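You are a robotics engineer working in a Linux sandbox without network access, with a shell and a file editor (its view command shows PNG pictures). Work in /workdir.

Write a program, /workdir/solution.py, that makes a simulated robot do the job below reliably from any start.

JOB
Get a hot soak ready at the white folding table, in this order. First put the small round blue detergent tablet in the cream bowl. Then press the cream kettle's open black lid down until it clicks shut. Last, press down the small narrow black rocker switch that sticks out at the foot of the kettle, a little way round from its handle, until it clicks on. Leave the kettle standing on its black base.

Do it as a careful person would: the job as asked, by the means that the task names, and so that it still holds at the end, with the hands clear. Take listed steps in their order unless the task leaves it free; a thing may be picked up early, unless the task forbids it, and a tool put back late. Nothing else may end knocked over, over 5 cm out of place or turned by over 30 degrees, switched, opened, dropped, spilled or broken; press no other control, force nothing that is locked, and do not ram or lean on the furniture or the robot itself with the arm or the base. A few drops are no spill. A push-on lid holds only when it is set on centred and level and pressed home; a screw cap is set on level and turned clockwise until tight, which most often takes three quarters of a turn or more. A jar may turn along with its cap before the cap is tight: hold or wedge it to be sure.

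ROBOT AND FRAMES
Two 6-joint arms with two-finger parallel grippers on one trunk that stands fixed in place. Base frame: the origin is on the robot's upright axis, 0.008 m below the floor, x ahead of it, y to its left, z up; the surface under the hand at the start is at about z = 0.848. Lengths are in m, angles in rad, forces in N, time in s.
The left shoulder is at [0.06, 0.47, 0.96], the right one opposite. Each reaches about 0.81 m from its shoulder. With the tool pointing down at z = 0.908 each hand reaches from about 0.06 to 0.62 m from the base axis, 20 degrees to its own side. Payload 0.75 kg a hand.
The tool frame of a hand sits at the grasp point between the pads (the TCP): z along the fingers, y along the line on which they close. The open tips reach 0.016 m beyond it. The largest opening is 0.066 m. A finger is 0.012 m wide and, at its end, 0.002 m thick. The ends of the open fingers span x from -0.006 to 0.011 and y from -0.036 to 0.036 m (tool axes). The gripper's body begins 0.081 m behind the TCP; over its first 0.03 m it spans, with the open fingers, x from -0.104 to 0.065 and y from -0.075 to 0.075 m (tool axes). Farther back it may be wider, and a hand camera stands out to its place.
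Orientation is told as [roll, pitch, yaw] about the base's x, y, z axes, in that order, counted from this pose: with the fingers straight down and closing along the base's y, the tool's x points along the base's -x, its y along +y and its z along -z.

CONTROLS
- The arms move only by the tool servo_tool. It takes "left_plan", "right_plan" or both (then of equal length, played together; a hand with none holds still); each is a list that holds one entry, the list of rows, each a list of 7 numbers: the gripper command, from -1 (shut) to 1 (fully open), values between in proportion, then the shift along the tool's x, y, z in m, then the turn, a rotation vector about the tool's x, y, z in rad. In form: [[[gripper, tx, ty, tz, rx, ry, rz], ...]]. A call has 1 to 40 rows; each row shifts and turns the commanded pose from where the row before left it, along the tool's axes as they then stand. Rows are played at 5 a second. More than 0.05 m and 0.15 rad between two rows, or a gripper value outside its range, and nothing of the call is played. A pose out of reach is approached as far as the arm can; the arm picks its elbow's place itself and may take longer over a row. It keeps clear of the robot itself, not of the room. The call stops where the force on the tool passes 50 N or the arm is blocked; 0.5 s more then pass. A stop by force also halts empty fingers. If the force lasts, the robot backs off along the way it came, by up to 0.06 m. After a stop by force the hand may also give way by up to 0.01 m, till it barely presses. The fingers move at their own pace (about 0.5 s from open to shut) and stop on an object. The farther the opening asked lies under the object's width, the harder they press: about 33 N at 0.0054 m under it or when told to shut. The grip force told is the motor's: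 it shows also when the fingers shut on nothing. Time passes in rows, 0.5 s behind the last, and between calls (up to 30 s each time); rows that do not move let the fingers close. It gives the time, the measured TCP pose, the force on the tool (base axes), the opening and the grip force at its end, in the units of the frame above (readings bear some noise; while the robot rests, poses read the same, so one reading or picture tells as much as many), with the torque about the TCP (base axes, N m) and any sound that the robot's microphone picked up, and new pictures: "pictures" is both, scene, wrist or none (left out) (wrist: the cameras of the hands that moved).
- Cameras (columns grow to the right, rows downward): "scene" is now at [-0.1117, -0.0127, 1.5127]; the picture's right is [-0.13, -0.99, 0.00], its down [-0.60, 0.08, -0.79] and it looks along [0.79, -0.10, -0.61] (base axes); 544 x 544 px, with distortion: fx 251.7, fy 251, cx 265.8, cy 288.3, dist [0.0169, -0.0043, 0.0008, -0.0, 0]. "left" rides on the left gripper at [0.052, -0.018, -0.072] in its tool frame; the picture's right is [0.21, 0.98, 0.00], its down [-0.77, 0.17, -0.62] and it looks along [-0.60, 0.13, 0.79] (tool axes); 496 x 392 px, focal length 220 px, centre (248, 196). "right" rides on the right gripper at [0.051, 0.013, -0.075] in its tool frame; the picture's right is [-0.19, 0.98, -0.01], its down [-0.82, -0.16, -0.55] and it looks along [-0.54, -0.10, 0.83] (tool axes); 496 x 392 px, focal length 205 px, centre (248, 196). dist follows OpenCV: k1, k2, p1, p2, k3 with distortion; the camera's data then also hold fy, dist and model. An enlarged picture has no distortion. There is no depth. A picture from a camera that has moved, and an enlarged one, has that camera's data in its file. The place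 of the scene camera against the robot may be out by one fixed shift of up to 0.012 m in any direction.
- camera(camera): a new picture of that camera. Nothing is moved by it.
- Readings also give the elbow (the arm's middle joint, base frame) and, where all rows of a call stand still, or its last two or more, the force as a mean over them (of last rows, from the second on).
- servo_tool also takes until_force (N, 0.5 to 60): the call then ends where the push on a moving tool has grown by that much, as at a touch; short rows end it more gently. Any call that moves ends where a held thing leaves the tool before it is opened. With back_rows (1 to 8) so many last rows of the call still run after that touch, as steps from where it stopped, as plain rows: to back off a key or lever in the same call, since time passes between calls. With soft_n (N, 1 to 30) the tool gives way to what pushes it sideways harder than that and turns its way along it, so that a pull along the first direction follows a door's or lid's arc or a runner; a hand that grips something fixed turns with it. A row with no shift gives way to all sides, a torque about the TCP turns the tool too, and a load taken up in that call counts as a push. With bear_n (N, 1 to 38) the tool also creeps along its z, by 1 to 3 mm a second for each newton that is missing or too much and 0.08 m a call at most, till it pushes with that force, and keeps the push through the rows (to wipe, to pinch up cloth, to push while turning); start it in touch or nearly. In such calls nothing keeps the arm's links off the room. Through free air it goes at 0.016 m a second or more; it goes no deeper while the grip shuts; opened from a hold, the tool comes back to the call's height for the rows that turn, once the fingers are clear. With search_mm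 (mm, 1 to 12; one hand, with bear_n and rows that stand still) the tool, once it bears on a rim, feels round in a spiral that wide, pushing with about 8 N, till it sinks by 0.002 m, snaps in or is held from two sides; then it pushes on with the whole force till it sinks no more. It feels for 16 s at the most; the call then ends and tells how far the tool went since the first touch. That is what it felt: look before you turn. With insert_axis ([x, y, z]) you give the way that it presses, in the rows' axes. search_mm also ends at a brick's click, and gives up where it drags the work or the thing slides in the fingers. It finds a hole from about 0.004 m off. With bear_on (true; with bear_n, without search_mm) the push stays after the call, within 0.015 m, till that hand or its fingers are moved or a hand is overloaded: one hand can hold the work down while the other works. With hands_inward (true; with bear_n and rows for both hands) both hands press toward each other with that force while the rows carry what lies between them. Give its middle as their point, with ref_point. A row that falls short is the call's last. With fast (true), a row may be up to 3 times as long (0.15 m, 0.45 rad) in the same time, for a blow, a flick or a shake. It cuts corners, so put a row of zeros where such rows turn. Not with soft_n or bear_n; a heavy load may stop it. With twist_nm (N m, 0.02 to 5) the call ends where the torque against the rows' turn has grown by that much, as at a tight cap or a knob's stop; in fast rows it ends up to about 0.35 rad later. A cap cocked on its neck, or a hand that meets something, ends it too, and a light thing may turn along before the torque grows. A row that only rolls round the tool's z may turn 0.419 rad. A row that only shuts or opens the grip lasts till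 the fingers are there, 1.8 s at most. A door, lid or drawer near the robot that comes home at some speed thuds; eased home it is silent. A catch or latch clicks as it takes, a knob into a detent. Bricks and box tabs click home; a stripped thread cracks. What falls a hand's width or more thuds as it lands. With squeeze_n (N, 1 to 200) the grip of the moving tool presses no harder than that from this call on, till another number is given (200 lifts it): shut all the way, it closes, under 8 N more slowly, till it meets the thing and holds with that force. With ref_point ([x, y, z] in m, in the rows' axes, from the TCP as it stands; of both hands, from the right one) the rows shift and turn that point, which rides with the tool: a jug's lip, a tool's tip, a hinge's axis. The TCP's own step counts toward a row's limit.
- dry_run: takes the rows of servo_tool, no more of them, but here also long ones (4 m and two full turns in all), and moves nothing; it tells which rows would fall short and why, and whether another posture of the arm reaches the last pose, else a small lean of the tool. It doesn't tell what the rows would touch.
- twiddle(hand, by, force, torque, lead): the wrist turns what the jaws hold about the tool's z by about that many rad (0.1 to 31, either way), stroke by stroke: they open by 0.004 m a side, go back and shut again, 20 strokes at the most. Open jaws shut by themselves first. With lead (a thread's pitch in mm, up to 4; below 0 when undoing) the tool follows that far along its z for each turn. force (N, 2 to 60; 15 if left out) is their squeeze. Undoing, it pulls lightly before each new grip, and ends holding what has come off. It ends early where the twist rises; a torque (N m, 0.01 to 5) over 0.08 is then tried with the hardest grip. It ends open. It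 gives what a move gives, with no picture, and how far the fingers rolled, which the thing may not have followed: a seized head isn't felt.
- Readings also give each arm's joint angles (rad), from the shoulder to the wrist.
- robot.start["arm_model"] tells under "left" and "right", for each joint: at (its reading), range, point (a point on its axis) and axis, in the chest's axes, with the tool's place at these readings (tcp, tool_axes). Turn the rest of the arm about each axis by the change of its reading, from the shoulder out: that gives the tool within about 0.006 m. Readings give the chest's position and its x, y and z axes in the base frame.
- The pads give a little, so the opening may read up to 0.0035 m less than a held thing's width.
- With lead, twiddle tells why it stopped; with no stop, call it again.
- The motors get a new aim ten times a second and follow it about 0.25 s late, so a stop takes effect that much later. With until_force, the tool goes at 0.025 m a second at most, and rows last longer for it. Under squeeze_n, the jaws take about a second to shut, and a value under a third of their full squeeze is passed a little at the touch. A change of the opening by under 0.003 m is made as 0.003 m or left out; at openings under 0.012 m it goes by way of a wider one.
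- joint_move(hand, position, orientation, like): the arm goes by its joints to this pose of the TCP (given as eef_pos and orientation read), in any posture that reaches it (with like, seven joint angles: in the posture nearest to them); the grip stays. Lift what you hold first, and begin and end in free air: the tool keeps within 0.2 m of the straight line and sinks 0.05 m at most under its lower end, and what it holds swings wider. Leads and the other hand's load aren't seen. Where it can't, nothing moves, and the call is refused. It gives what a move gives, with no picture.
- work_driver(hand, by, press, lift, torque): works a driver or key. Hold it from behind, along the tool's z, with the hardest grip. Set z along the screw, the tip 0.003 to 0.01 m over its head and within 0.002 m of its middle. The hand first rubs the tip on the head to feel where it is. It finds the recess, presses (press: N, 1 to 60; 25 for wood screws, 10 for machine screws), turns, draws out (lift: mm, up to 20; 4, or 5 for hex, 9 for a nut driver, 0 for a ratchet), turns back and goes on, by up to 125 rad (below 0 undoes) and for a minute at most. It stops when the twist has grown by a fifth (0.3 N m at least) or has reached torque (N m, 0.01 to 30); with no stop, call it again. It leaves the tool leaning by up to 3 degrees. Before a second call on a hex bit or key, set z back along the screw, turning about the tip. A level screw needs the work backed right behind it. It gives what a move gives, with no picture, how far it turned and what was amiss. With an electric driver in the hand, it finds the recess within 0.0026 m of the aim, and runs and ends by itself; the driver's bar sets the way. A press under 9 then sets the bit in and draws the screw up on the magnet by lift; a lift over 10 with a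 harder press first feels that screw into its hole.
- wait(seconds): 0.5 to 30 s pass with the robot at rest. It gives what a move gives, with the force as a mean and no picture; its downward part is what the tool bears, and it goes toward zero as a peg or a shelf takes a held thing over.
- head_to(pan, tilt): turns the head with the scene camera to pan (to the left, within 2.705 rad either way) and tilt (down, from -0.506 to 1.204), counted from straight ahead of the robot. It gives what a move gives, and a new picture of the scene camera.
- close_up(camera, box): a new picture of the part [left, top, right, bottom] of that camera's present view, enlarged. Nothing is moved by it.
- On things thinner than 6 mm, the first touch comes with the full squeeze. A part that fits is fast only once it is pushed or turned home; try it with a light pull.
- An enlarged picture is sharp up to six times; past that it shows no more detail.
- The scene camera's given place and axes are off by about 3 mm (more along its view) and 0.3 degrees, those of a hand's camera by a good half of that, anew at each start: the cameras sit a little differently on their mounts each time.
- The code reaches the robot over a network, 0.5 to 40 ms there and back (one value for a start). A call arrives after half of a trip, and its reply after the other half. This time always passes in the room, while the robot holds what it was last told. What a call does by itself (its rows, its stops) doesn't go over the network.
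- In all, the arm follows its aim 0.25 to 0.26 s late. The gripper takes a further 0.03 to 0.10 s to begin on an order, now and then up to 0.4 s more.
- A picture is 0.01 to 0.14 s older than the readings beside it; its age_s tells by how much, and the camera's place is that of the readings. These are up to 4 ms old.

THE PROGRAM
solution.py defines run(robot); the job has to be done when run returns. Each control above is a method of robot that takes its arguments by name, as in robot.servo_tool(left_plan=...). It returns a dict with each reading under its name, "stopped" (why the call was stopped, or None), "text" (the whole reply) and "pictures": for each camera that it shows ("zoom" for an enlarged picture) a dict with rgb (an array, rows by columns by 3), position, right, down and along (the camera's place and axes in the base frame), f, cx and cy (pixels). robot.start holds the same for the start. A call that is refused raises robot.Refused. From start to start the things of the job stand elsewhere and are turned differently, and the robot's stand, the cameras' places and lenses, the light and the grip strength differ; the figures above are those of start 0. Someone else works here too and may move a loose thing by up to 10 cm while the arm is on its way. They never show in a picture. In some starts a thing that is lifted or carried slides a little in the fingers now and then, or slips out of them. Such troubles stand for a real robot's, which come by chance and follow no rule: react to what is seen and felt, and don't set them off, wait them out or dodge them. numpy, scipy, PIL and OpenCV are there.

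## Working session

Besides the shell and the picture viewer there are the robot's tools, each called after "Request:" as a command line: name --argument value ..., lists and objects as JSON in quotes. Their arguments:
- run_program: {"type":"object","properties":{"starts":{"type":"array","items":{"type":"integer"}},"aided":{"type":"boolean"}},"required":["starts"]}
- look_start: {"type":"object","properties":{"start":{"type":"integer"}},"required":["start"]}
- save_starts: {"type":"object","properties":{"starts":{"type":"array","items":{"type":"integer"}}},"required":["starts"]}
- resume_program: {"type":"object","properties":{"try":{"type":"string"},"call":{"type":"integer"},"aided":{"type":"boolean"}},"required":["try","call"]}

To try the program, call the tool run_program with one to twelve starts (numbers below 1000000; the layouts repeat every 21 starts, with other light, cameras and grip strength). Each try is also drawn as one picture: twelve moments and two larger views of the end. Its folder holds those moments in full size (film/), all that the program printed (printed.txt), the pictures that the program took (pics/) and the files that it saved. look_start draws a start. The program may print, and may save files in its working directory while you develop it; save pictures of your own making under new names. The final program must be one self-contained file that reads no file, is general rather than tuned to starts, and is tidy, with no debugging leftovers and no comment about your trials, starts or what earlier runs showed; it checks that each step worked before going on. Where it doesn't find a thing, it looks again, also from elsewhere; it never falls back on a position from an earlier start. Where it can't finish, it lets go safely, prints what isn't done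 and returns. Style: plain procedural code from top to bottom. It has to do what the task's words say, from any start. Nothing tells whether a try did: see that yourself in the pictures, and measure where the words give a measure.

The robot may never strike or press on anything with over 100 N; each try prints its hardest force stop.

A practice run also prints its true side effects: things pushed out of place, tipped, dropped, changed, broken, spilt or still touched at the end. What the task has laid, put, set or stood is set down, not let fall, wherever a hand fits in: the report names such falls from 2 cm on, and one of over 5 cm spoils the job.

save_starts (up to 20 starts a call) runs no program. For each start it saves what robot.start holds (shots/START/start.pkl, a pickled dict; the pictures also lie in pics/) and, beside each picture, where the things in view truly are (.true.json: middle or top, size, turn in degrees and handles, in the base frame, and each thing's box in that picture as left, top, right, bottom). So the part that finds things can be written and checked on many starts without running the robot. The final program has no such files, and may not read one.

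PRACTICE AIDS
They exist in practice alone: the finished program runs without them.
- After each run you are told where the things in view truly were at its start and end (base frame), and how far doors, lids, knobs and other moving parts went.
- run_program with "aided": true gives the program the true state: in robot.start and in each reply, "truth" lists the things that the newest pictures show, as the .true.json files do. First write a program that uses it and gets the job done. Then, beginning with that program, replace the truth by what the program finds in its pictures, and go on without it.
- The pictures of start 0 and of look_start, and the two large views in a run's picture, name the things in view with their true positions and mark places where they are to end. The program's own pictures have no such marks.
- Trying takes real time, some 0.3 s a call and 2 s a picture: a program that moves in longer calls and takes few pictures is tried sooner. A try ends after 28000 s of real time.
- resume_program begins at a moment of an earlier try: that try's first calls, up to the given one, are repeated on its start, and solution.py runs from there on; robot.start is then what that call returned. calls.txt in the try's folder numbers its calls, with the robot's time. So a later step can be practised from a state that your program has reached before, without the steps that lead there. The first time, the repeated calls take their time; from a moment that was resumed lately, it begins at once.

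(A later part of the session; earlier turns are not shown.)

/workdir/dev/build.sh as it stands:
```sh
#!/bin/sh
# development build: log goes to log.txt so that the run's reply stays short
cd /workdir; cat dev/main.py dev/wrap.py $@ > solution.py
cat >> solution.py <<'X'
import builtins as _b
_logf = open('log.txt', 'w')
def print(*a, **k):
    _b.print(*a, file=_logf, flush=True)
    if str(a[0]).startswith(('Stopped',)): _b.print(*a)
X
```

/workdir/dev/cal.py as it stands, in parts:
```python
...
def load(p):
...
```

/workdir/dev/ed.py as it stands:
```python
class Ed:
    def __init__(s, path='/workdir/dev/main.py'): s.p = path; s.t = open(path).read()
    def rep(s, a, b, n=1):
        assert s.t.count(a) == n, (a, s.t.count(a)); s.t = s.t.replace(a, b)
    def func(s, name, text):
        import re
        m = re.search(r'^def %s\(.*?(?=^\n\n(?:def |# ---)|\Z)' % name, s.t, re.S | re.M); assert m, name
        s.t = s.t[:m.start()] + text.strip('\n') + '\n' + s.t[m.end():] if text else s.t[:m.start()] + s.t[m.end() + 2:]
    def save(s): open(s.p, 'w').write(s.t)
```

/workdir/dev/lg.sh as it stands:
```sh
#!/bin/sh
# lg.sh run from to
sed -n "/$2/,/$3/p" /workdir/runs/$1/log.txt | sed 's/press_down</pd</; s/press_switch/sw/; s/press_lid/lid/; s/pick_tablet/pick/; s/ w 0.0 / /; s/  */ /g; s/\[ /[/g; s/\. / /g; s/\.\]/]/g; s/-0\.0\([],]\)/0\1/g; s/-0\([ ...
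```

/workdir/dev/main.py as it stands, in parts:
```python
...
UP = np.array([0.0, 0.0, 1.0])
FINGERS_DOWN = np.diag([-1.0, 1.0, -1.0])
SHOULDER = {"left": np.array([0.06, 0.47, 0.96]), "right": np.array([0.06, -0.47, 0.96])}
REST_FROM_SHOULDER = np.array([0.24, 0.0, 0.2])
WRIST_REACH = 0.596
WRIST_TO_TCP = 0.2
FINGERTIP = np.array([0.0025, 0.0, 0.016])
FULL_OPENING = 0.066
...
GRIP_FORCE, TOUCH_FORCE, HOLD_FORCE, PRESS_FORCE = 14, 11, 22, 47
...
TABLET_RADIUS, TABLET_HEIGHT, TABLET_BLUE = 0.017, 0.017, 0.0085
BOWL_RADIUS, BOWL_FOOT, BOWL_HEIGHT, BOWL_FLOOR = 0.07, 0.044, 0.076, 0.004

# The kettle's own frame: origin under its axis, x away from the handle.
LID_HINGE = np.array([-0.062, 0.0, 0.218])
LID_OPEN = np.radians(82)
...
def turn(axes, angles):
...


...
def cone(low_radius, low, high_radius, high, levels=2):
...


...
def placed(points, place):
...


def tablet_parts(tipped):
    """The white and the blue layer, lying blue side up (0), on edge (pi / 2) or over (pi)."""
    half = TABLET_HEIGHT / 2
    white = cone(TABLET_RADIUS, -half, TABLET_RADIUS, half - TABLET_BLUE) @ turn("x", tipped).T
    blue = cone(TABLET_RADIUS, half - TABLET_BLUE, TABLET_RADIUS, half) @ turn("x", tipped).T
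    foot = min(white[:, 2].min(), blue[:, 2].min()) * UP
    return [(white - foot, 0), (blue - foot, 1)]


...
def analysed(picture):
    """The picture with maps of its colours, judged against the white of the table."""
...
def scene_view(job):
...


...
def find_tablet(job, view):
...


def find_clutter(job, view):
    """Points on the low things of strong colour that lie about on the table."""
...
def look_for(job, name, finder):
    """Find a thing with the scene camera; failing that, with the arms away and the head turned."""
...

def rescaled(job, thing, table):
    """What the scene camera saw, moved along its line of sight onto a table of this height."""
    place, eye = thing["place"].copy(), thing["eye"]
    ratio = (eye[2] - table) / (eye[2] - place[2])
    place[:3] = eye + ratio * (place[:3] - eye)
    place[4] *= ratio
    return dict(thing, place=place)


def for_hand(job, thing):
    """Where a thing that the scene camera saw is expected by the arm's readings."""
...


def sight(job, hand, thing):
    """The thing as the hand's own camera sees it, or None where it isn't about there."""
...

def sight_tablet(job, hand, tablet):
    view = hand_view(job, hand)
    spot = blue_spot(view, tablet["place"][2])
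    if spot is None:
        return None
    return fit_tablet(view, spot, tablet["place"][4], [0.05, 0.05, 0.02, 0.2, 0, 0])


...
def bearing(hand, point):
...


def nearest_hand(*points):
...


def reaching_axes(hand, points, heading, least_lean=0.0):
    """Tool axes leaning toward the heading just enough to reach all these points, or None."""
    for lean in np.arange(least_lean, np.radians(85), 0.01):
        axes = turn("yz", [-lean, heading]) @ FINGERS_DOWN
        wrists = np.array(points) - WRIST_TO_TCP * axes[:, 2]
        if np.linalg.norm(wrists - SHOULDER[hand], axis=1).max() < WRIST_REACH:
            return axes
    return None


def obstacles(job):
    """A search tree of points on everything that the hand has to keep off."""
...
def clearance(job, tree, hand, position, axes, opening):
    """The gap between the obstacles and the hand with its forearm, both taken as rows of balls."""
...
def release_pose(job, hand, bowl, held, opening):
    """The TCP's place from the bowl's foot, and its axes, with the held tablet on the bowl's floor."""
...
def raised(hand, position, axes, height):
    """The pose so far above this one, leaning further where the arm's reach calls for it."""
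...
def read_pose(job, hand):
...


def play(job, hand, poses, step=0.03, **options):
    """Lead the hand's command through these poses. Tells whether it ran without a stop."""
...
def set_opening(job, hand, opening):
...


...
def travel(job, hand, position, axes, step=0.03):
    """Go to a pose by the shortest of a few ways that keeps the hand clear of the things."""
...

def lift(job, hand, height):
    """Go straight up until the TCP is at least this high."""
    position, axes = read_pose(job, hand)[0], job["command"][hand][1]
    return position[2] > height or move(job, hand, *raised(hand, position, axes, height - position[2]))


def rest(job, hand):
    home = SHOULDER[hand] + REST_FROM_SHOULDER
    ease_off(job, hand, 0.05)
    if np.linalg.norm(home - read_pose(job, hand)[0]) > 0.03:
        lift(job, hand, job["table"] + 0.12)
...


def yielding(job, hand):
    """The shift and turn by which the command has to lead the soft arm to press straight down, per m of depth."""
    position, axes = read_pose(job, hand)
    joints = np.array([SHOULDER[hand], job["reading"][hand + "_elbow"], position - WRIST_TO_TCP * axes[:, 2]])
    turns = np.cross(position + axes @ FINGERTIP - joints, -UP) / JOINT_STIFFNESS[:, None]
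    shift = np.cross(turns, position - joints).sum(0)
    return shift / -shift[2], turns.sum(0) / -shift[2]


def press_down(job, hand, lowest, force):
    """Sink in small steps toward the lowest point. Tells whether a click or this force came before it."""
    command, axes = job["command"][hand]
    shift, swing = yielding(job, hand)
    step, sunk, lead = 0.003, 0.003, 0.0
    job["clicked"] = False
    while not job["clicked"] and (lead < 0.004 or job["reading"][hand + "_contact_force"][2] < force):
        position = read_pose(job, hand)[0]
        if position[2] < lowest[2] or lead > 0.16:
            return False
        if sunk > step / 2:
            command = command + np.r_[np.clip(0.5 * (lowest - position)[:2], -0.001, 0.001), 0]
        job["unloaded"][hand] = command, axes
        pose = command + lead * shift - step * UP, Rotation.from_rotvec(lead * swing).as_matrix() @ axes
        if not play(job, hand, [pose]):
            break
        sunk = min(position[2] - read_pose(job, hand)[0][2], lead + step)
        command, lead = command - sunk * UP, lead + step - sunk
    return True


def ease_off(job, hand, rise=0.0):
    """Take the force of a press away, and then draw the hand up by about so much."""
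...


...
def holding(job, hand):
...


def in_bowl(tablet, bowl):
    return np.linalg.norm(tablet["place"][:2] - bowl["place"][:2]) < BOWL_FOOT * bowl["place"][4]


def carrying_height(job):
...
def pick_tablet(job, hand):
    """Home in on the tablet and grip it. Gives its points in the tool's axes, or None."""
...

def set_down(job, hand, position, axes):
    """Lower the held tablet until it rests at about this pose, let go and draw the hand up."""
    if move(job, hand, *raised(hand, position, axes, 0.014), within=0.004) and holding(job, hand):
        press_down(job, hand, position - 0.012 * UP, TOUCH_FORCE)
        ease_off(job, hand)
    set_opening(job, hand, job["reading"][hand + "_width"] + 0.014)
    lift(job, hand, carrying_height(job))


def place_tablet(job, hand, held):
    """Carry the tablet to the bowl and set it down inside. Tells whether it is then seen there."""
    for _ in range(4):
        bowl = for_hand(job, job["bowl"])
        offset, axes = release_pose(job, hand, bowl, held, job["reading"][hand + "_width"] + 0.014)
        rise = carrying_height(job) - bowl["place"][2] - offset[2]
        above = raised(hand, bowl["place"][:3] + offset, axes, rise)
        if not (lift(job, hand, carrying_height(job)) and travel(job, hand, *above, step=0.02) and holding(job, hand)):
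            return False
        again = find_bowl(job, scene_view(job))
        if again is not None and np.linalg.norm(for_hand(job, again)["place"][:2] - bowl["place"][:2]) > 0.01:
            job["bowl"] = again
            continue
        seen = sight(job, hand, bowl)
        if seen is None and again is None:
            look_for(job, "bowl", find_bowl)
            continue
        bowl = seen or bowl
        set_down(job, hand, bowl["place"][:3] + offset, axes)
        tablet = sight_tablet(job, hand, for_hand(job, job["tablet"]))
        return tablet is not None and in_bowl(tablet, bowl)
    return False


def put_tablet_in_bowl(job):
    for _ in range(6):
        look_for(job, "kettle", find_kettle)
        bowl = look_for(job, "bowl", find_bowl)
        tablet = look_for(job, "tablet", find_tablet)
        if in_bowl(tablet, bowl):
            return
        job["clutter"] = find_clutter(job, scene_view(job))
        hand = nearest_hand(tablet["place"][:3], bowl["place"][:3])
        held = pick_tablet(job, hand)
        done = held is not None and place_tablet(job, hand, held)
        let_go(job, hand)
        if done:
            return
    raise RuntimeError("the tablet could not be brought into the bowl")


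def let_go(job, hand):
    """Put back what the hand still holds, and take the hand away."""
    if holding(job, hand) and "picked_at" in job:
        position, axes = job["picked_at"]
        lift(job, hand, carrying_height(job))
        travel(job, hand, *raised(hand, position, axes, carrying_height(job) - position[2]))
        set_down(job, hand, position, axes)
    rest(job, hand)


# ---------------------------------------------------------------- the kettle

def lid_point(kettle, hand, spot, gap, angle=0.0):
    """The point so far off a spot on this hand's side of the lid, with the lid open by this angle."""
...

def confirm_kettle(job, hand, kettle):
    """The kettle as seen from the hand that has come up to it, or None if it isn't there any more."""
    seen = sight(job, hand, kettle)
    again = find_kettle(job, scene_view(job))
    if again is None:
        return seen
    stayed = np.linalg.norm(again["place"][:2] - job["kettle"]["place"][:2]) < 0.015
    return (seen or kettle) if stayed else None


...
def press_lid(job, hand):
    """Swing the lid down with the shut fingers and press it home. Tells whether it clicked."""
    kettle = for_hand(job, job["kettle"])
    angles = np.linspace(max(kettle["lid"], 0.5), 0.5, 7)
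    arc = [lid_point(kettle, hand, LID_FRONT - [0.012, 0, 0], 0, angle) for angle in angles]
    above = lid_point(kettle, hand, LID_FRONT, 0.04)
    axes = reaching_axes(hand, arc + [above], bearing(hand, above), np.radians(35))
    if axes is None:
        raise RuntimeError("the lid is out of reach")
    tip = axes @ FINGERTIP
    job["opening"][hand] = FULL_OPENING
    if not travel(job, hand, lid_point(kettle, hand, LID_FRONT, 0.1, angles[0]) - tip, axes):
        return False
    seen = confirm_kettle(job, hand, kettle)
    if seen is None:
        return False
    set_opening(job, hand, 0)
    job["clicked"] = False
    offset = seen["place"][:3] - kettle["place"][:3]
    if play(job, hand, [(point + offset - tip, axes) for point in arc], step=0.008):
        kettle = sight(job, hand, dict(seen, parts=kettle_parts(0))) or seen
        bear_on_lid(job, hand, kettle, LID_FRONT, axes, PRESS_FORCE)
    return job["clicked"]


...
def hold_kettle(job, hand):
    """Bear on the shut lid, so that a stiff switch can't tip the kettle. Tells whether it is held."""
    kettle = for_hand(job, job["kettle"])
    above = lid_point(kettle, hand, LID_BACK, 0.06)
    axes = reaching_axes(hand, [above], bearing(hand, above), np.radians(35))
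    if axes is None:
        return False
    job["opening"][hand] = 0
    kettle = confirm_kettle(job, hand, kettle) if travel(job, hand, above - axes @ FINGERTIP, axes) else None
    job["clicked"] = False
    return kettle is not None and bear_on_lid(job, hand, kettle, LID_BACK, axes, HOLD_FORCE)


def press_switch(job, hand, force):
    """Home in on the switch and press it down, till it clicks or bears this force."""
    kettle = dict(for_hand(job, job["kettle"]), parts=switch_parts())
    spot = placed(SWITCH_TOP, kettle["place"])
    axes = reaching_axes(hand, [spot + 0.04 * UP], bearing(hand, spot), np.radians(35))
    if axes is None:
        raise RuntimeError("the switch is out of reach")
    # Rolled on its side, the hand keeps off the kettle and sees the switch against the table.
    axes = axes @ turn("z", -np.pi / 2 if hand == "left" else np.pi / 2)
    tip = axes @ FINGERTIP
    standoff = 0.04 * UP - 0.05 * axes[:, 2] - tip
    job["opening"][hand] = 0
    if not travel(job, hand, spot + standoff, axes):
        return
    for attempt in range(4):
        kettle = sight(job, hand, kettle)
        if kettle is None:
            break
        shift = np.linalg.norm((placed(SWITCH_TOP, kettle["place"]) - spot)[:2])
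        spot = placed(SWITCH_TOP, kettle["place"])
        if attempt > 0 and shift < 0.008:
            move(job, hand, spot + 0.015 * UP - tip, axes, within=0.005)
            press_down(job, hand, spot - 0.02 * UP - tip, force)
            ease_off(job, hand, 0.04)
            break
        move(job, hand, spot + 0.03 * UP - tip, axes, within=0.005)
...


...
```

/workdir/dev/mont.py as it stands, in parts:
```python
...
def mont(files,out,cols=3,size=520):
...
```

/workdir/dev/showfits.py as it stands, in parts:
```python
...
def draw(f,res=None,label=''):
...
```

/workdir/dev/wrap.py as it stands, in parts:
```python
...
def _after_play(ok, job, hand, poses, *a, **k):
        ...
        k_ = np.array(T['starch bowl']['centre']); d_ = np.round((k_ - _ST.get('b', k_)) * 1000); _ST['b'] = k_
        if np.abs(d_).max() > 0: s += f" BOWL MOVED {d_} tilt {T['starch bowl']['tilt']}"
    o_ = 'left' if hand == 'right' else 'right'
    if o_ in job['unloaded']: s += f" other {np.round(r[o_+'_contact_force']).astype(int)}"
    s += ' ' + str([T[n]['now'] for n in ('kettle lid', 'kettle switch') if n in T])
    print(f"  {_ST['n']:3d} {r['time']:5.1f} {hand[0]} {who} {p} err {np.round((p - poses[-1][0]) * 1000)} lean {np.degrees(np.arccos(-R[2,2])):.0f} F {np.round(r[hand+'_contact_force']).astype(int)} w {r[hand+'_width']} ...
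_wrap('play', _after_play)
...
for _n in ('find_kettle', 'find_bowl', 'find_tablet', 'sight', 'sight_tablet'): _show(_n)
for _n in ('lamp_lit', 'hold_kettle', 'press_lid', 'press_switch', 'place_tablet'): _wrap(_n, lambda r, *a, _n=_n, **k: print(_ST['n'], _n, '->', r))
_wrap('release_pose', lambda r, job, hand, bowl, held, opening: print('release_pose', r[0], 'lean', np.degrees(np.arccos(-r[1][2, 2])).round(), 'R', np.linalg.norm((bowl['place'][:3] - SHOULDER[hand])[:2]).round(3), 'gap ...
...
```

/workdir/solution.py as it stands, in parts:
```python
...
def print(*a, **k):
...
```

```bash
cd /workdir && dev/lg.sh 010_start6 'release_pose' 'cpu' | head -22; ls runs/010_start6/pics | grep -v json | tr '\n' ' '; ls runs/010_start6/film
```

```text
release_pose [0.0097 0.0064 0.0282] lean 64.0 R 0.755 gap -0.0028
 20 14.8 r move<lift [0.4289 -0.3384 0.9531] err [-1 0 -14] lean 2 F [1 1 -8] w 0.0313 tab-tcp [-5 1 -11] foot 0.933 tilt 2 [81.8, 0.0]
 21 15.7 r move<lift [0.4318 -0.3375 0.9677] err [-1 1 -15] lean 2 F [2 1 -8] w 0.0313 tab-tcp [-5 2 -11] foot 0.948 tilt 2 [81.8, 0.0]
 22 20.5 r travel<place_tablet [0.756 -0.1536 0.9639] err [-1 -2 -5] lean 63 F [-27 -12 -1] w 0.0313 tab-tcp [9 -5 -4] foot 0.937 tilt 63 [81.8, 0.0]
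24 find_bowl cream: [0.7606 -0.1551 0.8418 0 1.0066 1.0075] turn [0 0 0] match 0.54 ERR [18 4 1] size [0.14, 0.14, 0.076]
25 sight: None last match 0.46
 26 22.8 r move<set_down [0.759 -0.1508 0.8909] err [2 -2 2] lean 64 F [-6 -2 6] w 0.0313 tab-tcp [10 -7 -4] foot 0.864 tilt 64 BOWL MOVED [7 4 20] tilt 36 [81.8, 0.0]
 27 23.5 r move<set_down [0.7589 -0.151 0.8894] err [4 -2 7] lean 65 F [24 10 7] w 0.0313 tab-tcp [10 -7 -3] foot 0.863 tilt 65 BOWL MOVED [-1 -1 0] tilt 38 [81.8, 0.0]
 28 24.2 r pd<set_down [0.7588 -0.151 0.8895] err [5 -2 10] lean 65 F [22 10 8] w 0.0313 tab-tcp [10 -7 -3] foot 0.863 tilt 65 [81.8, 0.0]
 29 24.9 r pd<set_down [0.7587 -0.1509 0.8896] err [5 -1 14] lean 65 F [22 9 8] w 0.0313 tab-tcp [10 -7 -4] foot 0.863 tilt 66 [81.8, 0.0]
 30 25.6 r pd<set_down [0.7588 -0.1509 0.8897] err [6 -1 17] lean 65 F [0 -1 7] w 0.0313 tab-tcp [10 -7 -4] foot 0.863 tilt 66 [81.8, 0.0]
 31 26.5 r pd<set_down [0.7585 -0.1507 0.8897] err [6 -1 20] lean 65 F [6 3 8] w 0.0313 tab-tcp [11 -6 -4] foot 0.863 tilt 65 [81.8, 0.0]
 32 27.2 r pd<set_down [0.7584 -0.1507 0.8896] err [6 -1 23] lean 65 F [20 10 11] w 0.0313 tab-tcp [10 -6 -4] foot 0.863 tilt 65 [81.8, 0.0]
 33 27.9 r pd<set_down [0.7585 -0.1507 0.8895] err [7 0 25] lean 65 F [-5 -3 11] w 0.0313 tab-tcp [10 -6 -3] foot 0.863 tilt 65 [81.8, 0.0]
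 34 29.1 r ease_off<set_down [0.7585 -0.1509 0.8894] err [5 -2 7] lean 65 F [-2 -2 5] w 0.0313 tab-tcp [10 -7 -3] foot 0.863 tilt 65 [81.8, 0.0]
 35 30.6 r set_opening<set_down [0.7585 -0.1508 0.8894] err [5 -2 7] lean 65 F [8 5 -2] w 0.0412 tab-tcp [-17 -4 -26] foot 0.843 tilt 44 BOWL MOVED [-4 -2 1] tilt 44 [81.8, 0.0]
 36 32.3 r move<lift [0.754 -0.1517 0.9196] err [0 -2 -42] lean 61 F [2 1 -8] w 0.0452 BOWL MOVED [-1 9 -21] tilt 0 [81.8, 0.0]
 37 33.6 r move<lift [0.759 -0.1491 1.0058] err [1 -1 -5] lean 63 F [-10 -4 2] w 0.0452 [81.8, 0.0]
 38 34.7 r move<lift [0.757 -0.1496 0.9306] err [-1 0 -43] lean 60 F [27 14 -3] w 0.0452 [81.8, 0.0]
 39 35.8 r move<lift [0.7589 -0.1492 0.9998] err [-1 2 -12] lean 63 F [-9 -4 -1] w 0.0452 [81.8, 0.0]
 40 36.9 r move<lift [0.7586 -0.1506 0.9405] err [0 2 -40] lean 61 F [28 15 -4] w 0.0452 [81.8, 0.0]
41 sight_tablet: None last match 0.46
000_left.png 000_right.png 000_scene.png 001_scene.png 002_scene.png 003_zoom.png 004_scene.png 005_zoom.png 006_scene.png 007_zoom.png 008_scene.png 010_right.png 013_right.png 017_right.png 019_right.png 026_scene.png 027_zoom.png 028_right.png 046_right.png 050_scene.png 051_zoom.png 052_scene.png 053_zoom.png 054_scene.png 055_scene.png 056_scene.png 057_scene.png 058_scene.png 059_scene.png 060_scene.png 00_0s.png
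01_1s.png
02_2s.png
03_8s.png
04_20s.png
05_26s.png
06_38s.png
07_43s.png
08_45s.png
09_46s.png
10_48s.png
11_48s.png
```

```bash
cd /workdir && cat dev/truth.py | head -30; python - <<'E'
import sys; sys.path.insert(0,'/workdir/dev')
from main import *
np.set_printoptions(precision=3,suppress=True,linewidth=200)
lens=np.array([0.052,0.013,-0.074])
def balls(opening):
    side=opening/2
    rods = [([0.02, lens[1], -0.083, 0.005], [*lens[:2], -0.08, 0.005]),
            ([*(lens + [0.003, 0, -0.004]), 0.012], [*(lens + [0.008, 0, -0.01]), 0.012]),
            ([0.018, -0.065, -0.093, 0.012], [0.018, 0.065, -0.093, 0.012]),
            ([-0.018, -0.065, -0.093, 0.012], [-0.018, 0.065, -0.093, 0.012]),
            ([-0.1, 0, -0.13, 0.03], [0, 0, -0.14, 0.035])]
    for sign in (1, -1):
        for edge in (0.017, -0.014):
            rods.append(([0.0025 + edge / 5, sign * (side + 0.001), 0.014, 0.003],[edge, sign * (side + 0.008), -0.04, 0.009]))
            rods.append(([edge, sign * (side + 0.008), -0.04, 0.009],[edge*.7, sign * (side + 0.012), -0.08, 0.009]))
    return np.vstack([np.linspace(s, e, 9) for s, e in rods])
B=balls(0.043); tree=cKDTree(cone(BOWL_FOOT,0,BOWL_RADIUS,BOWL_HEIGHT,20))
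held=cone(.017,.005,.017,.022)+[.0025,0,0]
for R in (.67,.705,.72,.75):
  for margin in (.003,.008):
    out=[]
    for roll in range(-180,180,20):
        best=None
        for h in np.arange(0.013,.09,.002):
            for s in np.arange(-.035,.04,.007):
              for t in (-.02,-.01,0,.01,.02):
                for lean in np.radians(np.arange(0,85,1.5)):
                    A=turn('y',-lean)@FINGERS_DOWN@turn('z',np.radians(roll)) if 0 else None
                    z=np.array([np.sin(lean),0,-np.cos(lean)]); p=np.array([s,t,h])-.0135*z
                    if np.linalg.norm(p-.2*z-[-R,0,.12])<.601: break
                else: continue
                A=turn('y',-lean)@FINGERS_DOWN@turn('z',np.radians(roll)); T=held@A.T+p
                if T[:,2].min()<.004: continue
                W=B[:,:3]@A.T+p; g=min((tree.query(W)[0]-B[:,3]).min(),tree.query(T)[0].min()+.004,(W[:,2]-B[:,3]).min())
                if g>margin:
                    g=min(g,min((tree.query(W+u*UP)[0]-B[:,3]).min() for u in (.008,.016,.024,.035)))
                    if g>margin and (best is None or g>best[0]): best=(g,h,s,t,np.degrees(lean),T[:,2].min()-.004)
            if best: break
        out.append(f"{roll}:{best[5]*1000:.0f}/{(best[1]-.0125)*1000:.0f}(s{best[2]*1000:.0f} L{best[4]:.0f})" if best else f"{roll}:-")
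    print(R,margin,' '.join(out),flush=True)
E
```

```text
import json,os,collections
def layout_truth():
    L=collections.defaultdict(dict)
    for d in os.listdir('/workdir/shots'):
        i=int(d)
        for c in ('scene','left','right'):
            p=f'/workdir/shots/{i}/pics/000_{c}.true.json'
            if not os.path.exists(p): continue
            for a in json.load(open(p))['things']:
                k=a['name']+('_top' if 'top' in a else '')
                L[i%21][k]=a
    return L
if __name__=='__main__':
    L=layout_truth()
    for i in sorted(L):
        print(i)
        for k,a in L[i].items():
            if k in('kettle lid','kettle switch','detergent tablet'): continue
            print('   ',{k:v for k,v in a.items() if k not in('box','moves')})
0.67 0.003 -180:0/5(s-7 L20) -160:0/5(s-7 L20) -140:1/6(s14 L26) -120:1/6(s14 L26) -100:0/6(s14 L26) -80:0/6(s7 L24) -60:2/8(s7 L24) -40:2/8(s7 L24) -20:1/6(s-7 L20) 0:0/6(s-7 L20) 20:1/6(s-7 L20) 40:2/8(s7 L24) 60:1/8(s14 L26) 80:0/6(s7 L24) 100:0/6(s14 L26) 120:1/6(s14 L26) 140:1/6(s14 L26) 160:0/5(s-7 L20)
0.67 0.008 -180:1/6(s14 L26) -160:1/6(s14 L26) -140:1/6(s14 L26) -120:3/8(s14 L26) -100:4/10(s14 L26) -80:4/10(s14 L26) -60:9/16(s14 L26) -40:8/14(s7 L24) -20:6/12(s-0 L22) 0:6/12(s-0 L22) 20:6/12(s-0 L22) 40:4/10(s7 L24) 60:3/10(s14 L26) 80:4/10(s14 L26) 100:4/10(s14 L26) 120:3/8(s14 L26) 140:1/6(s14 L26) 160:1/6(s14 L26)
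0.705 0.003 -180:2/8(s14 L36) -160:2/8(s14 L36) -140:11/18(s21 L39) -120:16/24(s21 L39) -100:16/24(s21 L39) -80:15/24(s28 L40) -60:17/26(s21 L39) -40:11/20(s21 L39) -20:7/16(s14 L36) 0:1/10(s7 L34) 20:1/10(s14 L36) 40:11/20(s21 L39) 60:15/24(s28 L40) 80:15/24(s28 L40) 100:16/24(s21 L39) 120:16/24(s21 L39) 140:11/18(s21 L39) 160:2/8(s14 L36)
0.705 0.008 -180:3/10(s21 L38) -160:10/16(s14 L36) -140:19/26(s21 L39) -120:24/32(s21 L39) -100:24/32(s28 L40) -80:23/32(s28 L40) -60:25/34(s21 L39) -40:25/34(s14 L38) -20:19/28(s7 L34) 0:13/22(s7 L34) 20:17/26(s14 L36) 40:19/28(s21 L39) 60:23/32(s28 L40) 80:23/32(s28 L40) 100:24/32(s28 L40) 120:24/32(s21 L39) 140:19/26(s21 L39) 160:10/16(s14 L36)
0.72 0.003 -180:3/10(s14 L40) -160:13/20(s21 L44) -140:20/28(s21 L44) -120:26/34(s21 L44) -100:25/34(s28 L46) -80:25/34(s28 L46) -60:26/37(s21 L44) -40:20/30(s21 L44) -20:12/22(s14 L40) 0:10/20(s14 L40) 20:12/22(s21 L44) 40:20/30(s21 L44) 60:24/34(s28 L46) 80:25/34(s28 L46) 100:25/34(s28 L46) 120:26/34(s21 L44) 140:20/28(s21 L44) 160:13/20(s21 L44)
0.72 0.008 -180:11/18(s21 L44) -160:19/26(s21 L44) -140:28/37(s21 L44) -120:32/40(s21 L44) -100:33/42(s28 L46) -80:33/42(s28 L46) -60:32/42(s21 L44) -40:28/38(s21 L44) -20:24/34(s14 L42) 0:20/30(s7 L39) 20:24/34(s14 L42) 40:28/38(s21 L44) 60:32/42(s28 L46) 80:33/42(s28 L46) 100:33/42(s28 L46) 120:32/40(s21 L44) 140:28/37(s21 L44) 160:19/26(s21 L44)
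0.75 0.003 -180:24/32(s21 L54) -160:34/42(s21 L56) -140:42/50(s14 L53) -120:47/57(s21 L56) -100:47/57(s14 L53) -80:46/57(s14 L53) -60:47/59(s21 L56) -40:41/53(s21 L56) -20:32/44(s21 L56) 0:26/38(s21 L54) 20:32/44(s21 L56) 40:41/53(s21 L56) 60:47/59(s21 L56) 80:46/57(s14 L53) 100:47/57(s14 L53) 120:47/57(s21 L56) 140:42/50(s14 L53) 160:34/42(s21 L56)
0.75 0.008 -180:34/42(s21 L56) -160:40/48(s21 L56) -140:50/59(s21 L56) -120:53/62(s21 L56) -100:53/62(s14 L53) -80:52/62(s14 L53) -60:53/64(s21 L56) -40:49/60(s21 L56) -20:40/53(s14 L53) 0:34/46(s14 L53) 20:40/53(s14 L53) 40:48/60(s28 L58) 60:53/64(s21 L56) 80:52/62(s14 L53) 100:53/62(s14 L53) 120:53/62(s21 L56) 140:50/59(s21 L56) 160:40/48(s21 L56)
```

```bash
cd /workdir && cp dev/main.py dev/main_v2.py && python - <<'E'
import sys; sys.path.insert(0,'/workdir/dev')
from ed import Ed
e=Ed()
e.rep('''WRIST_REACH = 0.596
''','''WRIST_REACH, EASY_REACH = 0.596, 0.578
BOWL_REACH = 0.655  # farther from the shoulder, the hand leans too much to get into the bowl
''')
e.rep('''def reaching_axes(hand, points, heading, least_lean=0.0):''','''def reaching_axes(hand, points, heading, least_lean=0.0, reach=WRIST_REACH):''')
e.rep('''axis=1).max() < WRIST_REACH:
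            return axes
    return None
''','''axis=1).max() < reach:
            return axes
    return None


def pressing_axes(hand, points):
    """Tool axes that lean clear of the kettle and, where possible, leave the elbow bent. Or None."""
    heading, lean = bearing(hand, points[-1]), np.radians(35)
    axes = reaching_axes(hand, points, heading, lean, EASY_REACH)
    return reaching_axes(hand, points, heading, lean) if axes is None else axes
''')
e.rep('np.radians(85), 0.01)','np.radians(80), 0.01)')
e.rep('''reaching_axes(hand, arc + [above], bearing(hand, above), np.radians(35))''','''pressing_axes(hand, arc + [above])''')
e.rep('''reaching_axes(hand, [above], bearing(hand, above), np.radians(35))''','''pressing_axes(hand, [above])''')
e.rep('''reaching_axes(hand, [spot + 0.04 * UP], bearing(hand, spot), np.radians(35))''','''pressing_axes(hand, [spot + 0.04 * UP])''')
e.rep('''            rods.append(([0.0025 + edge / 5, sign * (side + 0.001), 0.014, 0.003],
                         [edge, sign * (side + 0.009), -0.04, 0.01]))
''','''            knuckle = [edge, sign * (side + 0.009), -0.04, 0.01]
            rods += [([0.0025 + edge / 5, sign * (side + 0.001), 0.014, 0.003], knuckle),
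                     (knuckle, [0.7 * edge, sign * (side + 0.012), -0.08, 0.009])]
''')
e.func('confirm_kettle','')
e.rep('confirm_kettle(job, hand, kettle)','confirm(job, hand, "kettle", find_kettle)',2)
e.rep('''def sight_tablet(''','''def confirm(job, hand, name, finder):
    """A thing as seen from the hand that has come up to it, or None if it isn't there any more."""
    expected = for_hand(job, job[name])
    seen = sight(job, hand, expected)
    again = finder(job, scene_view(job))
    if again is None:
        return seen
    return (seen or expected) if apart(for_hand(job, again)["place"], expected["place"]) < 0.015 else None


def sight_tablet(''')
e.rep('''def tablet_parts(''','''def apart(first, second):
    """The distance between two points as seen from above."""
    return np.linalg.norm(first[:2] - second[:2])


def tablet_parts(''')
e.func('move','''
def move(job, hand, position, axes, within=0.008, step=0.012):
    """Go straight to a pose, then make up what the soft joints leave. Tells whether it ran freely."""
    missing = position - read_pose(job, hand)[0]
    for share in (1, 0.8, 0.6, 0.6, 0.6):
        command = job["command"][hand][0] + share * missing
        if np.linalg.norm(command - position) > 0.06 or not play(job, hand, [(command, axes)], step):
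            return False
        missing = position - read_pose(job, hand)[0]
        missing[2] *= abs(missing[2]) > 1.5 * within
        if np.linalg.norm(missing) < within:
            break
    return True
''')
e.func('lift','''
def lift(job, hand, height):
    """Go straight up until the TCP is at least about this high. Tells whether it got there."""
    for _ in range(4):
        missing = height - read_pose(job, hand)[0][2]
        if missing < 0.008:
            return True
        play(job, hand, [raised(hand, *job["command"][hand], missing + 0.005)], step=0.015)
    return False
''')
e.rep('''def yielding(''','''def load(job, hand):
    """How hard the hand presses down, judged by the shoulder's torque, in which friction shows least."""
    arm = read_pose(job, hand)[0] - SHOULDER[hand]
    torque = np.cross(arm, job["reading"][hand + "_contact_force"]) + job["reading"][hand + "_moment"]
    return torque @ np.cross(arm, UP) / (arm[:2] @ arm[:2])


def yielding(''')
e.rep('''job["reading"][hand + "_contact_force"][2] < force''','''load(job, hand) < force''')
e.func('in_bowl','''
def in_bowl(tablet, bowl):
    return tablet is not None and apart(tablet["place"], bowl["place"]) < BOWL_FOOT * bowl["place"][4]
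''')
e.func('set_down','''
def set_down(job, hand, position, axes, opening):
    """Lower what the hand holds until it rests at about this pose, and let go of it."""
    if move(job, hand, *raised(hand, position, axes, 0.014), within=0.004):
        press_down(job, hand, position - 0.015 * UP, TOUCH_FORCE)
        ease_off(job, hand)
    set_opening(job, hand, opening)
''')
e.func('place_tablet','''
def place_tablet(job, hand, held):
    """Carry the tablet to the bowl and set it down inside. Tells whether it is then seen there."""
    opening = job["reading"][hand + "_width"] + 0.012
    for _ in range(4):
        bowl = for_hand(job, job["bowl"])
        if apart(bowl["place"], SHOULDER[hand]) > BOWL_REACH + 0.025:
            break
        offset, axes = release_pose(job, hand, bowl, held, opening)
        above = raised(hand, bowl["place"][:3] + offset, axes, carrying_height(job) - bowl["place"][2] - offset[2])
        if not (lift(job, hand, carrying_height(job)) and holding(job, hand)
                and travel(job, hand, *above, step=0.02) and holding(job, hand)):
            break
        bowl = confirm(job, hand, "bowl", find_bowl)
        if bowl is not None:
            set_down(job, hand, bowl["place"][:3] + offset, axes, opening)
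            lift(job, hand, carrying_height(job))
            return in_bowl(sight_tablet(job, hand, for_hand(job, job["tablet"])), bowl)
        look_for(job, "bowl", find_bowl)
    return False


def look_into_bowl(job, hand):
    """Whether the hand's camera sees the tablet in the bowl, where the rim can hide it from the head."""
    bowl = for_hand(job, job["bowl"])
    position, axes = bowl["place"][:3], turn("z", bearing(hand, bowl["place"])) @ FINGERS_DOWN
    job["opening"][hand] = FULL_OPENING
    travel(job, hand, *raised(hand, position, axes, carrying_height(job) - position[2] + 0.02))
    tablet = sight_tablet(job, hand, for_hand(job, job["tablet"]))
    rest(job, hand)
    return in_bowl(tablet, bowl)


def nearer_spot(job, hand):
    """A free spot of the table where the hand can get into the bowl."""
    foot, tree = job["bowl"]["place"][:3], obstacles(job, with_bowl=False)
    spots = [np.r_[SHOULDER[hand][:2], foot[2]] + turn("z", bearing(hand, foot) + swing) @ [BOWL_REACH - 0.03, 0, 0]
             for swing in np.linspace(-0.3, 0.3, 13)]
    gaps = [tree.query(np.linspace(foot, spot, 6)[1:] + 0.02 * UP)[0].min() for spot in spots]
    return spots[np.argmax([min(gap, BOWL_RADIUS + 0.02) - 0.1 * apart(spot, foot) for spot, gap in zip(spots, gaps)])]


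def carry_bowl(job, hand, spot):
    """Take the bowl by its near rim and stand it on this spot."""
    place = for_hand(job, job["bowl"])["place"]
    way = np.r_[spot[:2] - job["bowl"]["place"][:2], 0]
    rim = placed(turn("z", bearing(hand, place)) @ BOWL_GRIP, place)
    axes = reaching_axes(hand, [rim + 0.01 * UP, rim + way + 0.01 * UP], bearing(hand, place), BOWL_FLARE)
    if axes is None:
        raise RuntimeError("the bowl is out of reach")
    tree = obstacles(job, with_bowl=False)
    axes = max((axes @ turn("z", roll) for roll in (np.pi / 2, -np.pi / 2)),
               key=lambda rolled: min(clearance(job, tree, hand, point, rolled, 0.05) for point in (rim, rim + way)))
    standoff = -0.05 * axes[:, 2]
    job["opening"][hand] = 0.045
    if not travel(job, hand, *raised(hand, rim + standoff, axes, 0.04)):
        return
    bowl = confirm(job, hand, "bowl", find_bowl)
    if bowl is None:
        return
    rim = rim + bowl["place"][:3] - place[:3]
    if move(job, hand, rim + standoff, axes) and move(job, hand, rim, axes, within=0.004):
        set_opening(job, hand, 0)
        lift(job, hand, rim[2] + 0.02)
        set_down(job, hand, rim + way, axes, 0.045)
    move(job, hand, read_pose(job, hand)[0] + standoff, axes)


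def return_bowl(job, hand, spot):
    for _ in range(3):
        if apart(look_for(job, "bowl", find_bowl)["place"], spot) < 0.03:
            return
        carry_bowl(job, hand, spot)
        rest(job, hand)
    if apart(look_for(job, "bowl", find_bowl)["place"], spot) > 0.04:
        print("Not done: the bowl could not be put back in its place")
''')
e.func('put_tablet_in_bowl','''
def put_tablet_in_bowl(job):
    bowl_was = None
    for _ in range(8):
        look_for(job, "kettle", find_kettle)
        bowl = look_for(job, "bowl", find_bowl)
        view = scene_view(job)
        job["clutter"] = find_clutter(job, view)
        hand = nearest_hand(bowl["place"][:3])
        if "picked_at" in job and find_tablet(job, view) is None and look_into_bowl(job, hand):
            break
        tablet = look_for(job, "tablet", find_tablet)
        if in_bowl(tablet, bowl):
            break
        hand = nearest_hand(tablet["place"][:3], bowl["place"][:3])
        if apart(for_hand(job, bowl)["place"], SHOULDER[hand]) > BOWL_REACH:
            bowl_was = bowl_was or bowl
            carry_bowl(job, hand, nearer_spot(job, hand))
            rest(job, hand)
            continue
        held = pick_tablet(job, hand)
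        done = held is not None and place_tablet(job, hand, held)
        let_go(job, hand)
        if done:
            break
    else:
        raise RuntimeError("the tablet could not be brought into the bowl")
    if bowl_was is not None:
        return_bowl(job, hand, rescaled(bowl_was, job["table"])["place"])
''')
e.rep('''        set_down(job, hand, position, axes)
    rest''','''        set_down(job, hand, position, axes, job["reading"][hand + "_width"] + 0.02)
    rest''')
e.t=e.t.replace('rescaled(job, ','rescaled(')
e.rep('''0.07, 0.044, 0.076, 0.004
''','''0.07, 0.044, 0.076, 0.004
BOWL_FLARE = np.arctan2(BOWL_RADIUS - BOWL_FOOT, BOWL_HEIGHT)
BOWL_GRIP = np.array([-0.065, 0.0, 0.066])
''')
e.save()
w=Ed('/workdir/dev/wrap.py')
w.rep("('lamp_lit', 'hold_kettle',","('lamp_lit', 'look_into_bowl', 'nearer_spot', 'hold_kettle',")
w.rep("F {np.round(r[hand+'_contact_force']).astype(int)}","F {np.round(r[hand+'_contact_force']).astype(int)} L {load(job, hand):.0f}")
w.rep("other {np.round(r[o_+'_contact_force']).astype(int)}","other {load(job, o_):.0f}")
w.rep("tilt {T['starch bowl']['tilt']}","tilt {T['starch bowl']['tilt']} yaw {T['starch bowl']['yaw']} foot {T['starch bowl']['foot_top_z'][0]}")
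w.save()
E
sh dev/build.sh; python -m pyflakes dev/main.py 2>&1 | head
```

```text
python3.13: No module named pyflakes
```

Request:
run_program --starts '[6,16,15]' --aided true

```text
start 6: the program crashed; ended at 2 s after 8 calls; force stops 0; side effects: none; picture: runs/011_start6/film.png
truly, at the start (base frame, m): detergent tablet middle [0.428, -0.336, 0.85], turned -40.0 degrees; kettle lid middle [0.5, 0.078, 1.119], turned to 81.8 degrees (shut 0.0, open 82.0); kettle switch middle [0.49, 0.176, 0.88], turned to 0.0 degrees (shut 0.0, open 14.0)
truly, at the end (base frame, m): detergent tablet middle [0.428, -0.336, 0.85], turned -40.0 degrees; kettle lid middle [0.5, 0.078, 1.119], turned to 81.8 degrees (shut 0.0, open 82.0); kettle switch middle [0.49, 0.176, 0.88], turned to 0.0 degrees (shut 0.0, open 14.0)
truly, parts that move: kettle lid turns from 0 (shut) to 82 (open) degrees: 81.8 at the start, 81.8 to 81.8 on the way, 81.8 at the end; kettle switch turns from 0 (shut) to 14 (open) degrees: 0 at the start, 0 to 0 on the way, 0 at the end
Traceback (most recent call last):
  File "solution.py", line 1078, in run
    try: _run(_Proxy(robot))
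         ~~~~^^^^^^^^^^^^^^^
  File "solution.py", line 1013, in run
    steps[0][1](job)
    ~~~~~~~~~~~^^^^^
  File "solution.py", line 847, in put_tablet_in_bowl
    carry_bowl(job, hand, nearer_spot(job, hand))
                          ~~~~~~~~~~~^^^^^^^^^^^
  File "solution.py", line 1041, in g
    r = f(*a, **k); after(r, *a, **k); return r
  File "solution.py", line 788, in nearer_spot
    foot, tree = job["bowl"]["place"][:3], obstacles(job, with_bowl=False)
                                           ~~~~~~~~~^^^^^^^^^^^^^^^^^^^^^^
TypeError: obstacles() got an unexpected keyword argument 'with_bowl'

start 16: the program ran to its end; ended at 7 s after 14 calls; force stops 0; side effects: none; picture: runs/011_start16/film.png
truly, at the start (base frame, m): detergent tablet middle [0.605, -0.516, 0.851], turned -4.0 degrees; kettle lid middle [0.528, -0.188, 1.117], turned to 81.8 degrees (shut 0.0, open 82.0); kettle switch middle [0.522, -0.091, 0.881], turned to 0.0 degrees (shut 0.0, open 14.0); flat basin stopper middle [0.555, -0.387, 0.856], turned 92.0 degrees; kettle middle [0.55, -0.187, 0.958], turned -178.0 degrees
truly, at the end (base frame, m): detergent tablet middle [0.605, -0.516, 0.851], turned -4.0 degrees; kettle lid middle [0.528, -0.188, 1.117], turned to 81.8 degrees (shut 0.0, open 82.0); kettle switch middle [0.522, -0.091, 0.881], turned to 0.0 degrees (shut 0.0, open 14.0); flat basin stopper middle [0.555, -0.387, 0.856], turned 92.0 degrees; kettle middle [0.55, -0.187, 0.958], turned -178.0 degrees
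truly, parts that move: kettle lid turns from 0 (shut) to 82 (open) degrees: 81.8 at the start, 81.8 to 81.8 on the way, 81.8 at the end; kettle switch turns from 0 (shut) to 14 (open) degrees: 0 at the start, 0 to 0 on the way, 0 at the end
Stopped: the bowl is nowhere to be seen. Not done: put the tablet in the bowl; shut the kettle's lid; switch the kettle on

start 15: the program crashed; ended at 2 s after 8 calls; force stops 0; side effects: none; picture: runs/011_start15/film.png
truly, at the start (base frame, m): detergent tablet middle [0.494, -0.194, 0.856], turned -114.0 degrees; kettle lid middle [0.548, 0.106, 1.137], turned to 81.7 degrees (shut 0.0, open 82.0); kettle switch middle [0.535, 0.208, 0.888], turned to 0.0 degrees (shut 0.0, open 14.0)
truly, at the end (base frame, m): detergent tablet middle [0.494, -0.194, 0.856], turned -114.0 degrees; kettle lid middle [0.548, 0.106, 1.137], turned to 81.7 degrees (shut 0.0, open 82.0); kettle switch middle [0.535, 0.208, 0.888], turned to 0.0 degrees (shut 0.0, open 14.0)
truly, parts that move: kettle lid turns from 0 (shut) to 82 (open) degrees: 81.7 at the start, 81.7 to 81.7 on the way, 81.7 at the end; kettle switch turns from 0 (shut) to 14 (open) degrees: 0 at the start, 0 to 0 on the way, 0 at the end
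Traceback (most recent call last):
  File "solution.py", line 1078, in run
    try: _run(_Proxy(robot))
         ~~~~^^^^^^^^^^^^^^^
  File "solution.py", line 1013, in run
    steps[0][1](job)
    ~~~~~~~~~~~^^^^^
  File "solution.py", line 847, in put_tablet_in_bowl
    carry_bowl(job, hand, nearer_spot(job, hand))
                          ~~~~~~~~~~~^^^^^^^^^^^
  File "solution.py", line 1041, in g
    r = f(*a, **k); after(r, *a, **k); return r
  File "solution.py", line 788, in nearer_spot
    foot, tree = job["bowl"]["place"][:3], obstacles(job, with_bowl=False)
                                           ~~~~~~~~~^^^^^^^^^^^^^^^^^^^^^^
TypeError: obstacles() got an unexpected keyword argument 'with_bowl'
```

```bash
cd /workdir && python - <<'E'
import sys; sys.path.insert(0,'/workdir/dev')
from ed import Ed
e=Ed()
e.rep('def obstacles(job):','def obstacles(job, with_bowl=True):')
e.rep('''    if "bowl" in job:
        wall''','''    if "bowl" in job and with_bowl:
        wall''')
e.save()
E
cut -c1-150 runs/011_start16/log.txt; ls runs/011_start16/pics | grep png | tr '\n' ' '; cat > dev/cream.py <<'E'
import sys,pickle,glob; sys.path.insert(0,'/workdir/dev')
from main import *
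from showfits import draw
from mont import mont
ims=[]
for a in sys.argv[1:]:
    d,_,ns=a.partition(':'); seen=set()
    for f in pickle.load(open(glob.glob(f'/workdir/runs/{d}*')[0]+'/fits.pkl','rb')):
        n=f['view']['n']
        if f['thing']['colour']=='cream' and n not in seen and (not ns or str(n) in ns.split(',')):
            seen.add(n); v=analysed(f['view']); c=v['cream']; m=np.nanmedian(c)
            g=cv2.applyColorMap(np.clip(np.nan_to_num((c-m)*60+100),0,255).astype(np.uint8),cv2.COLORMAP_VIRIDIS)
            if g.shape[0]>400: g=cv2.copyMakeBorder(cv2.resize(g,(392,392)),0,0,52,52,0)
            ims+=[draw(f,label=d),g]
mont(ims,'/workdir/dev/m.png',4,480)
E
python dev/cream.py 011_start16
```

```text
3 find_kettle black: [ 0.5975 -0.186   0.84    0.047   1.0087  1.0015] turn [0. 0. 0.] match 0.88 lid 1.4 ERR sw [16. -2. -2.] hinge [15. -1.  1.]
5 find_bowl: None last match 0.36
8 find_bowl: None last match 0.29
11 find_bowl: None last match 0.38
14 find_bowl: None last match 0.40
Stopped: the bowl is nowhere to be seen. Not done: put the tablet in the bowl; shut the kettle's lid; switch the kettle on
cpu 1.5
000_left.png 000_right.png 000_scene.png 001_scene.png 002_scene.png 003_zoom.png 004_scene.png 005_zoom.png 006_scene.png 007_scene.png 008_zoom.png 009_scene.png 010_scene.png 011_zoom.png 012_scene.png 013_scene.png 014_zoom.png 
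```

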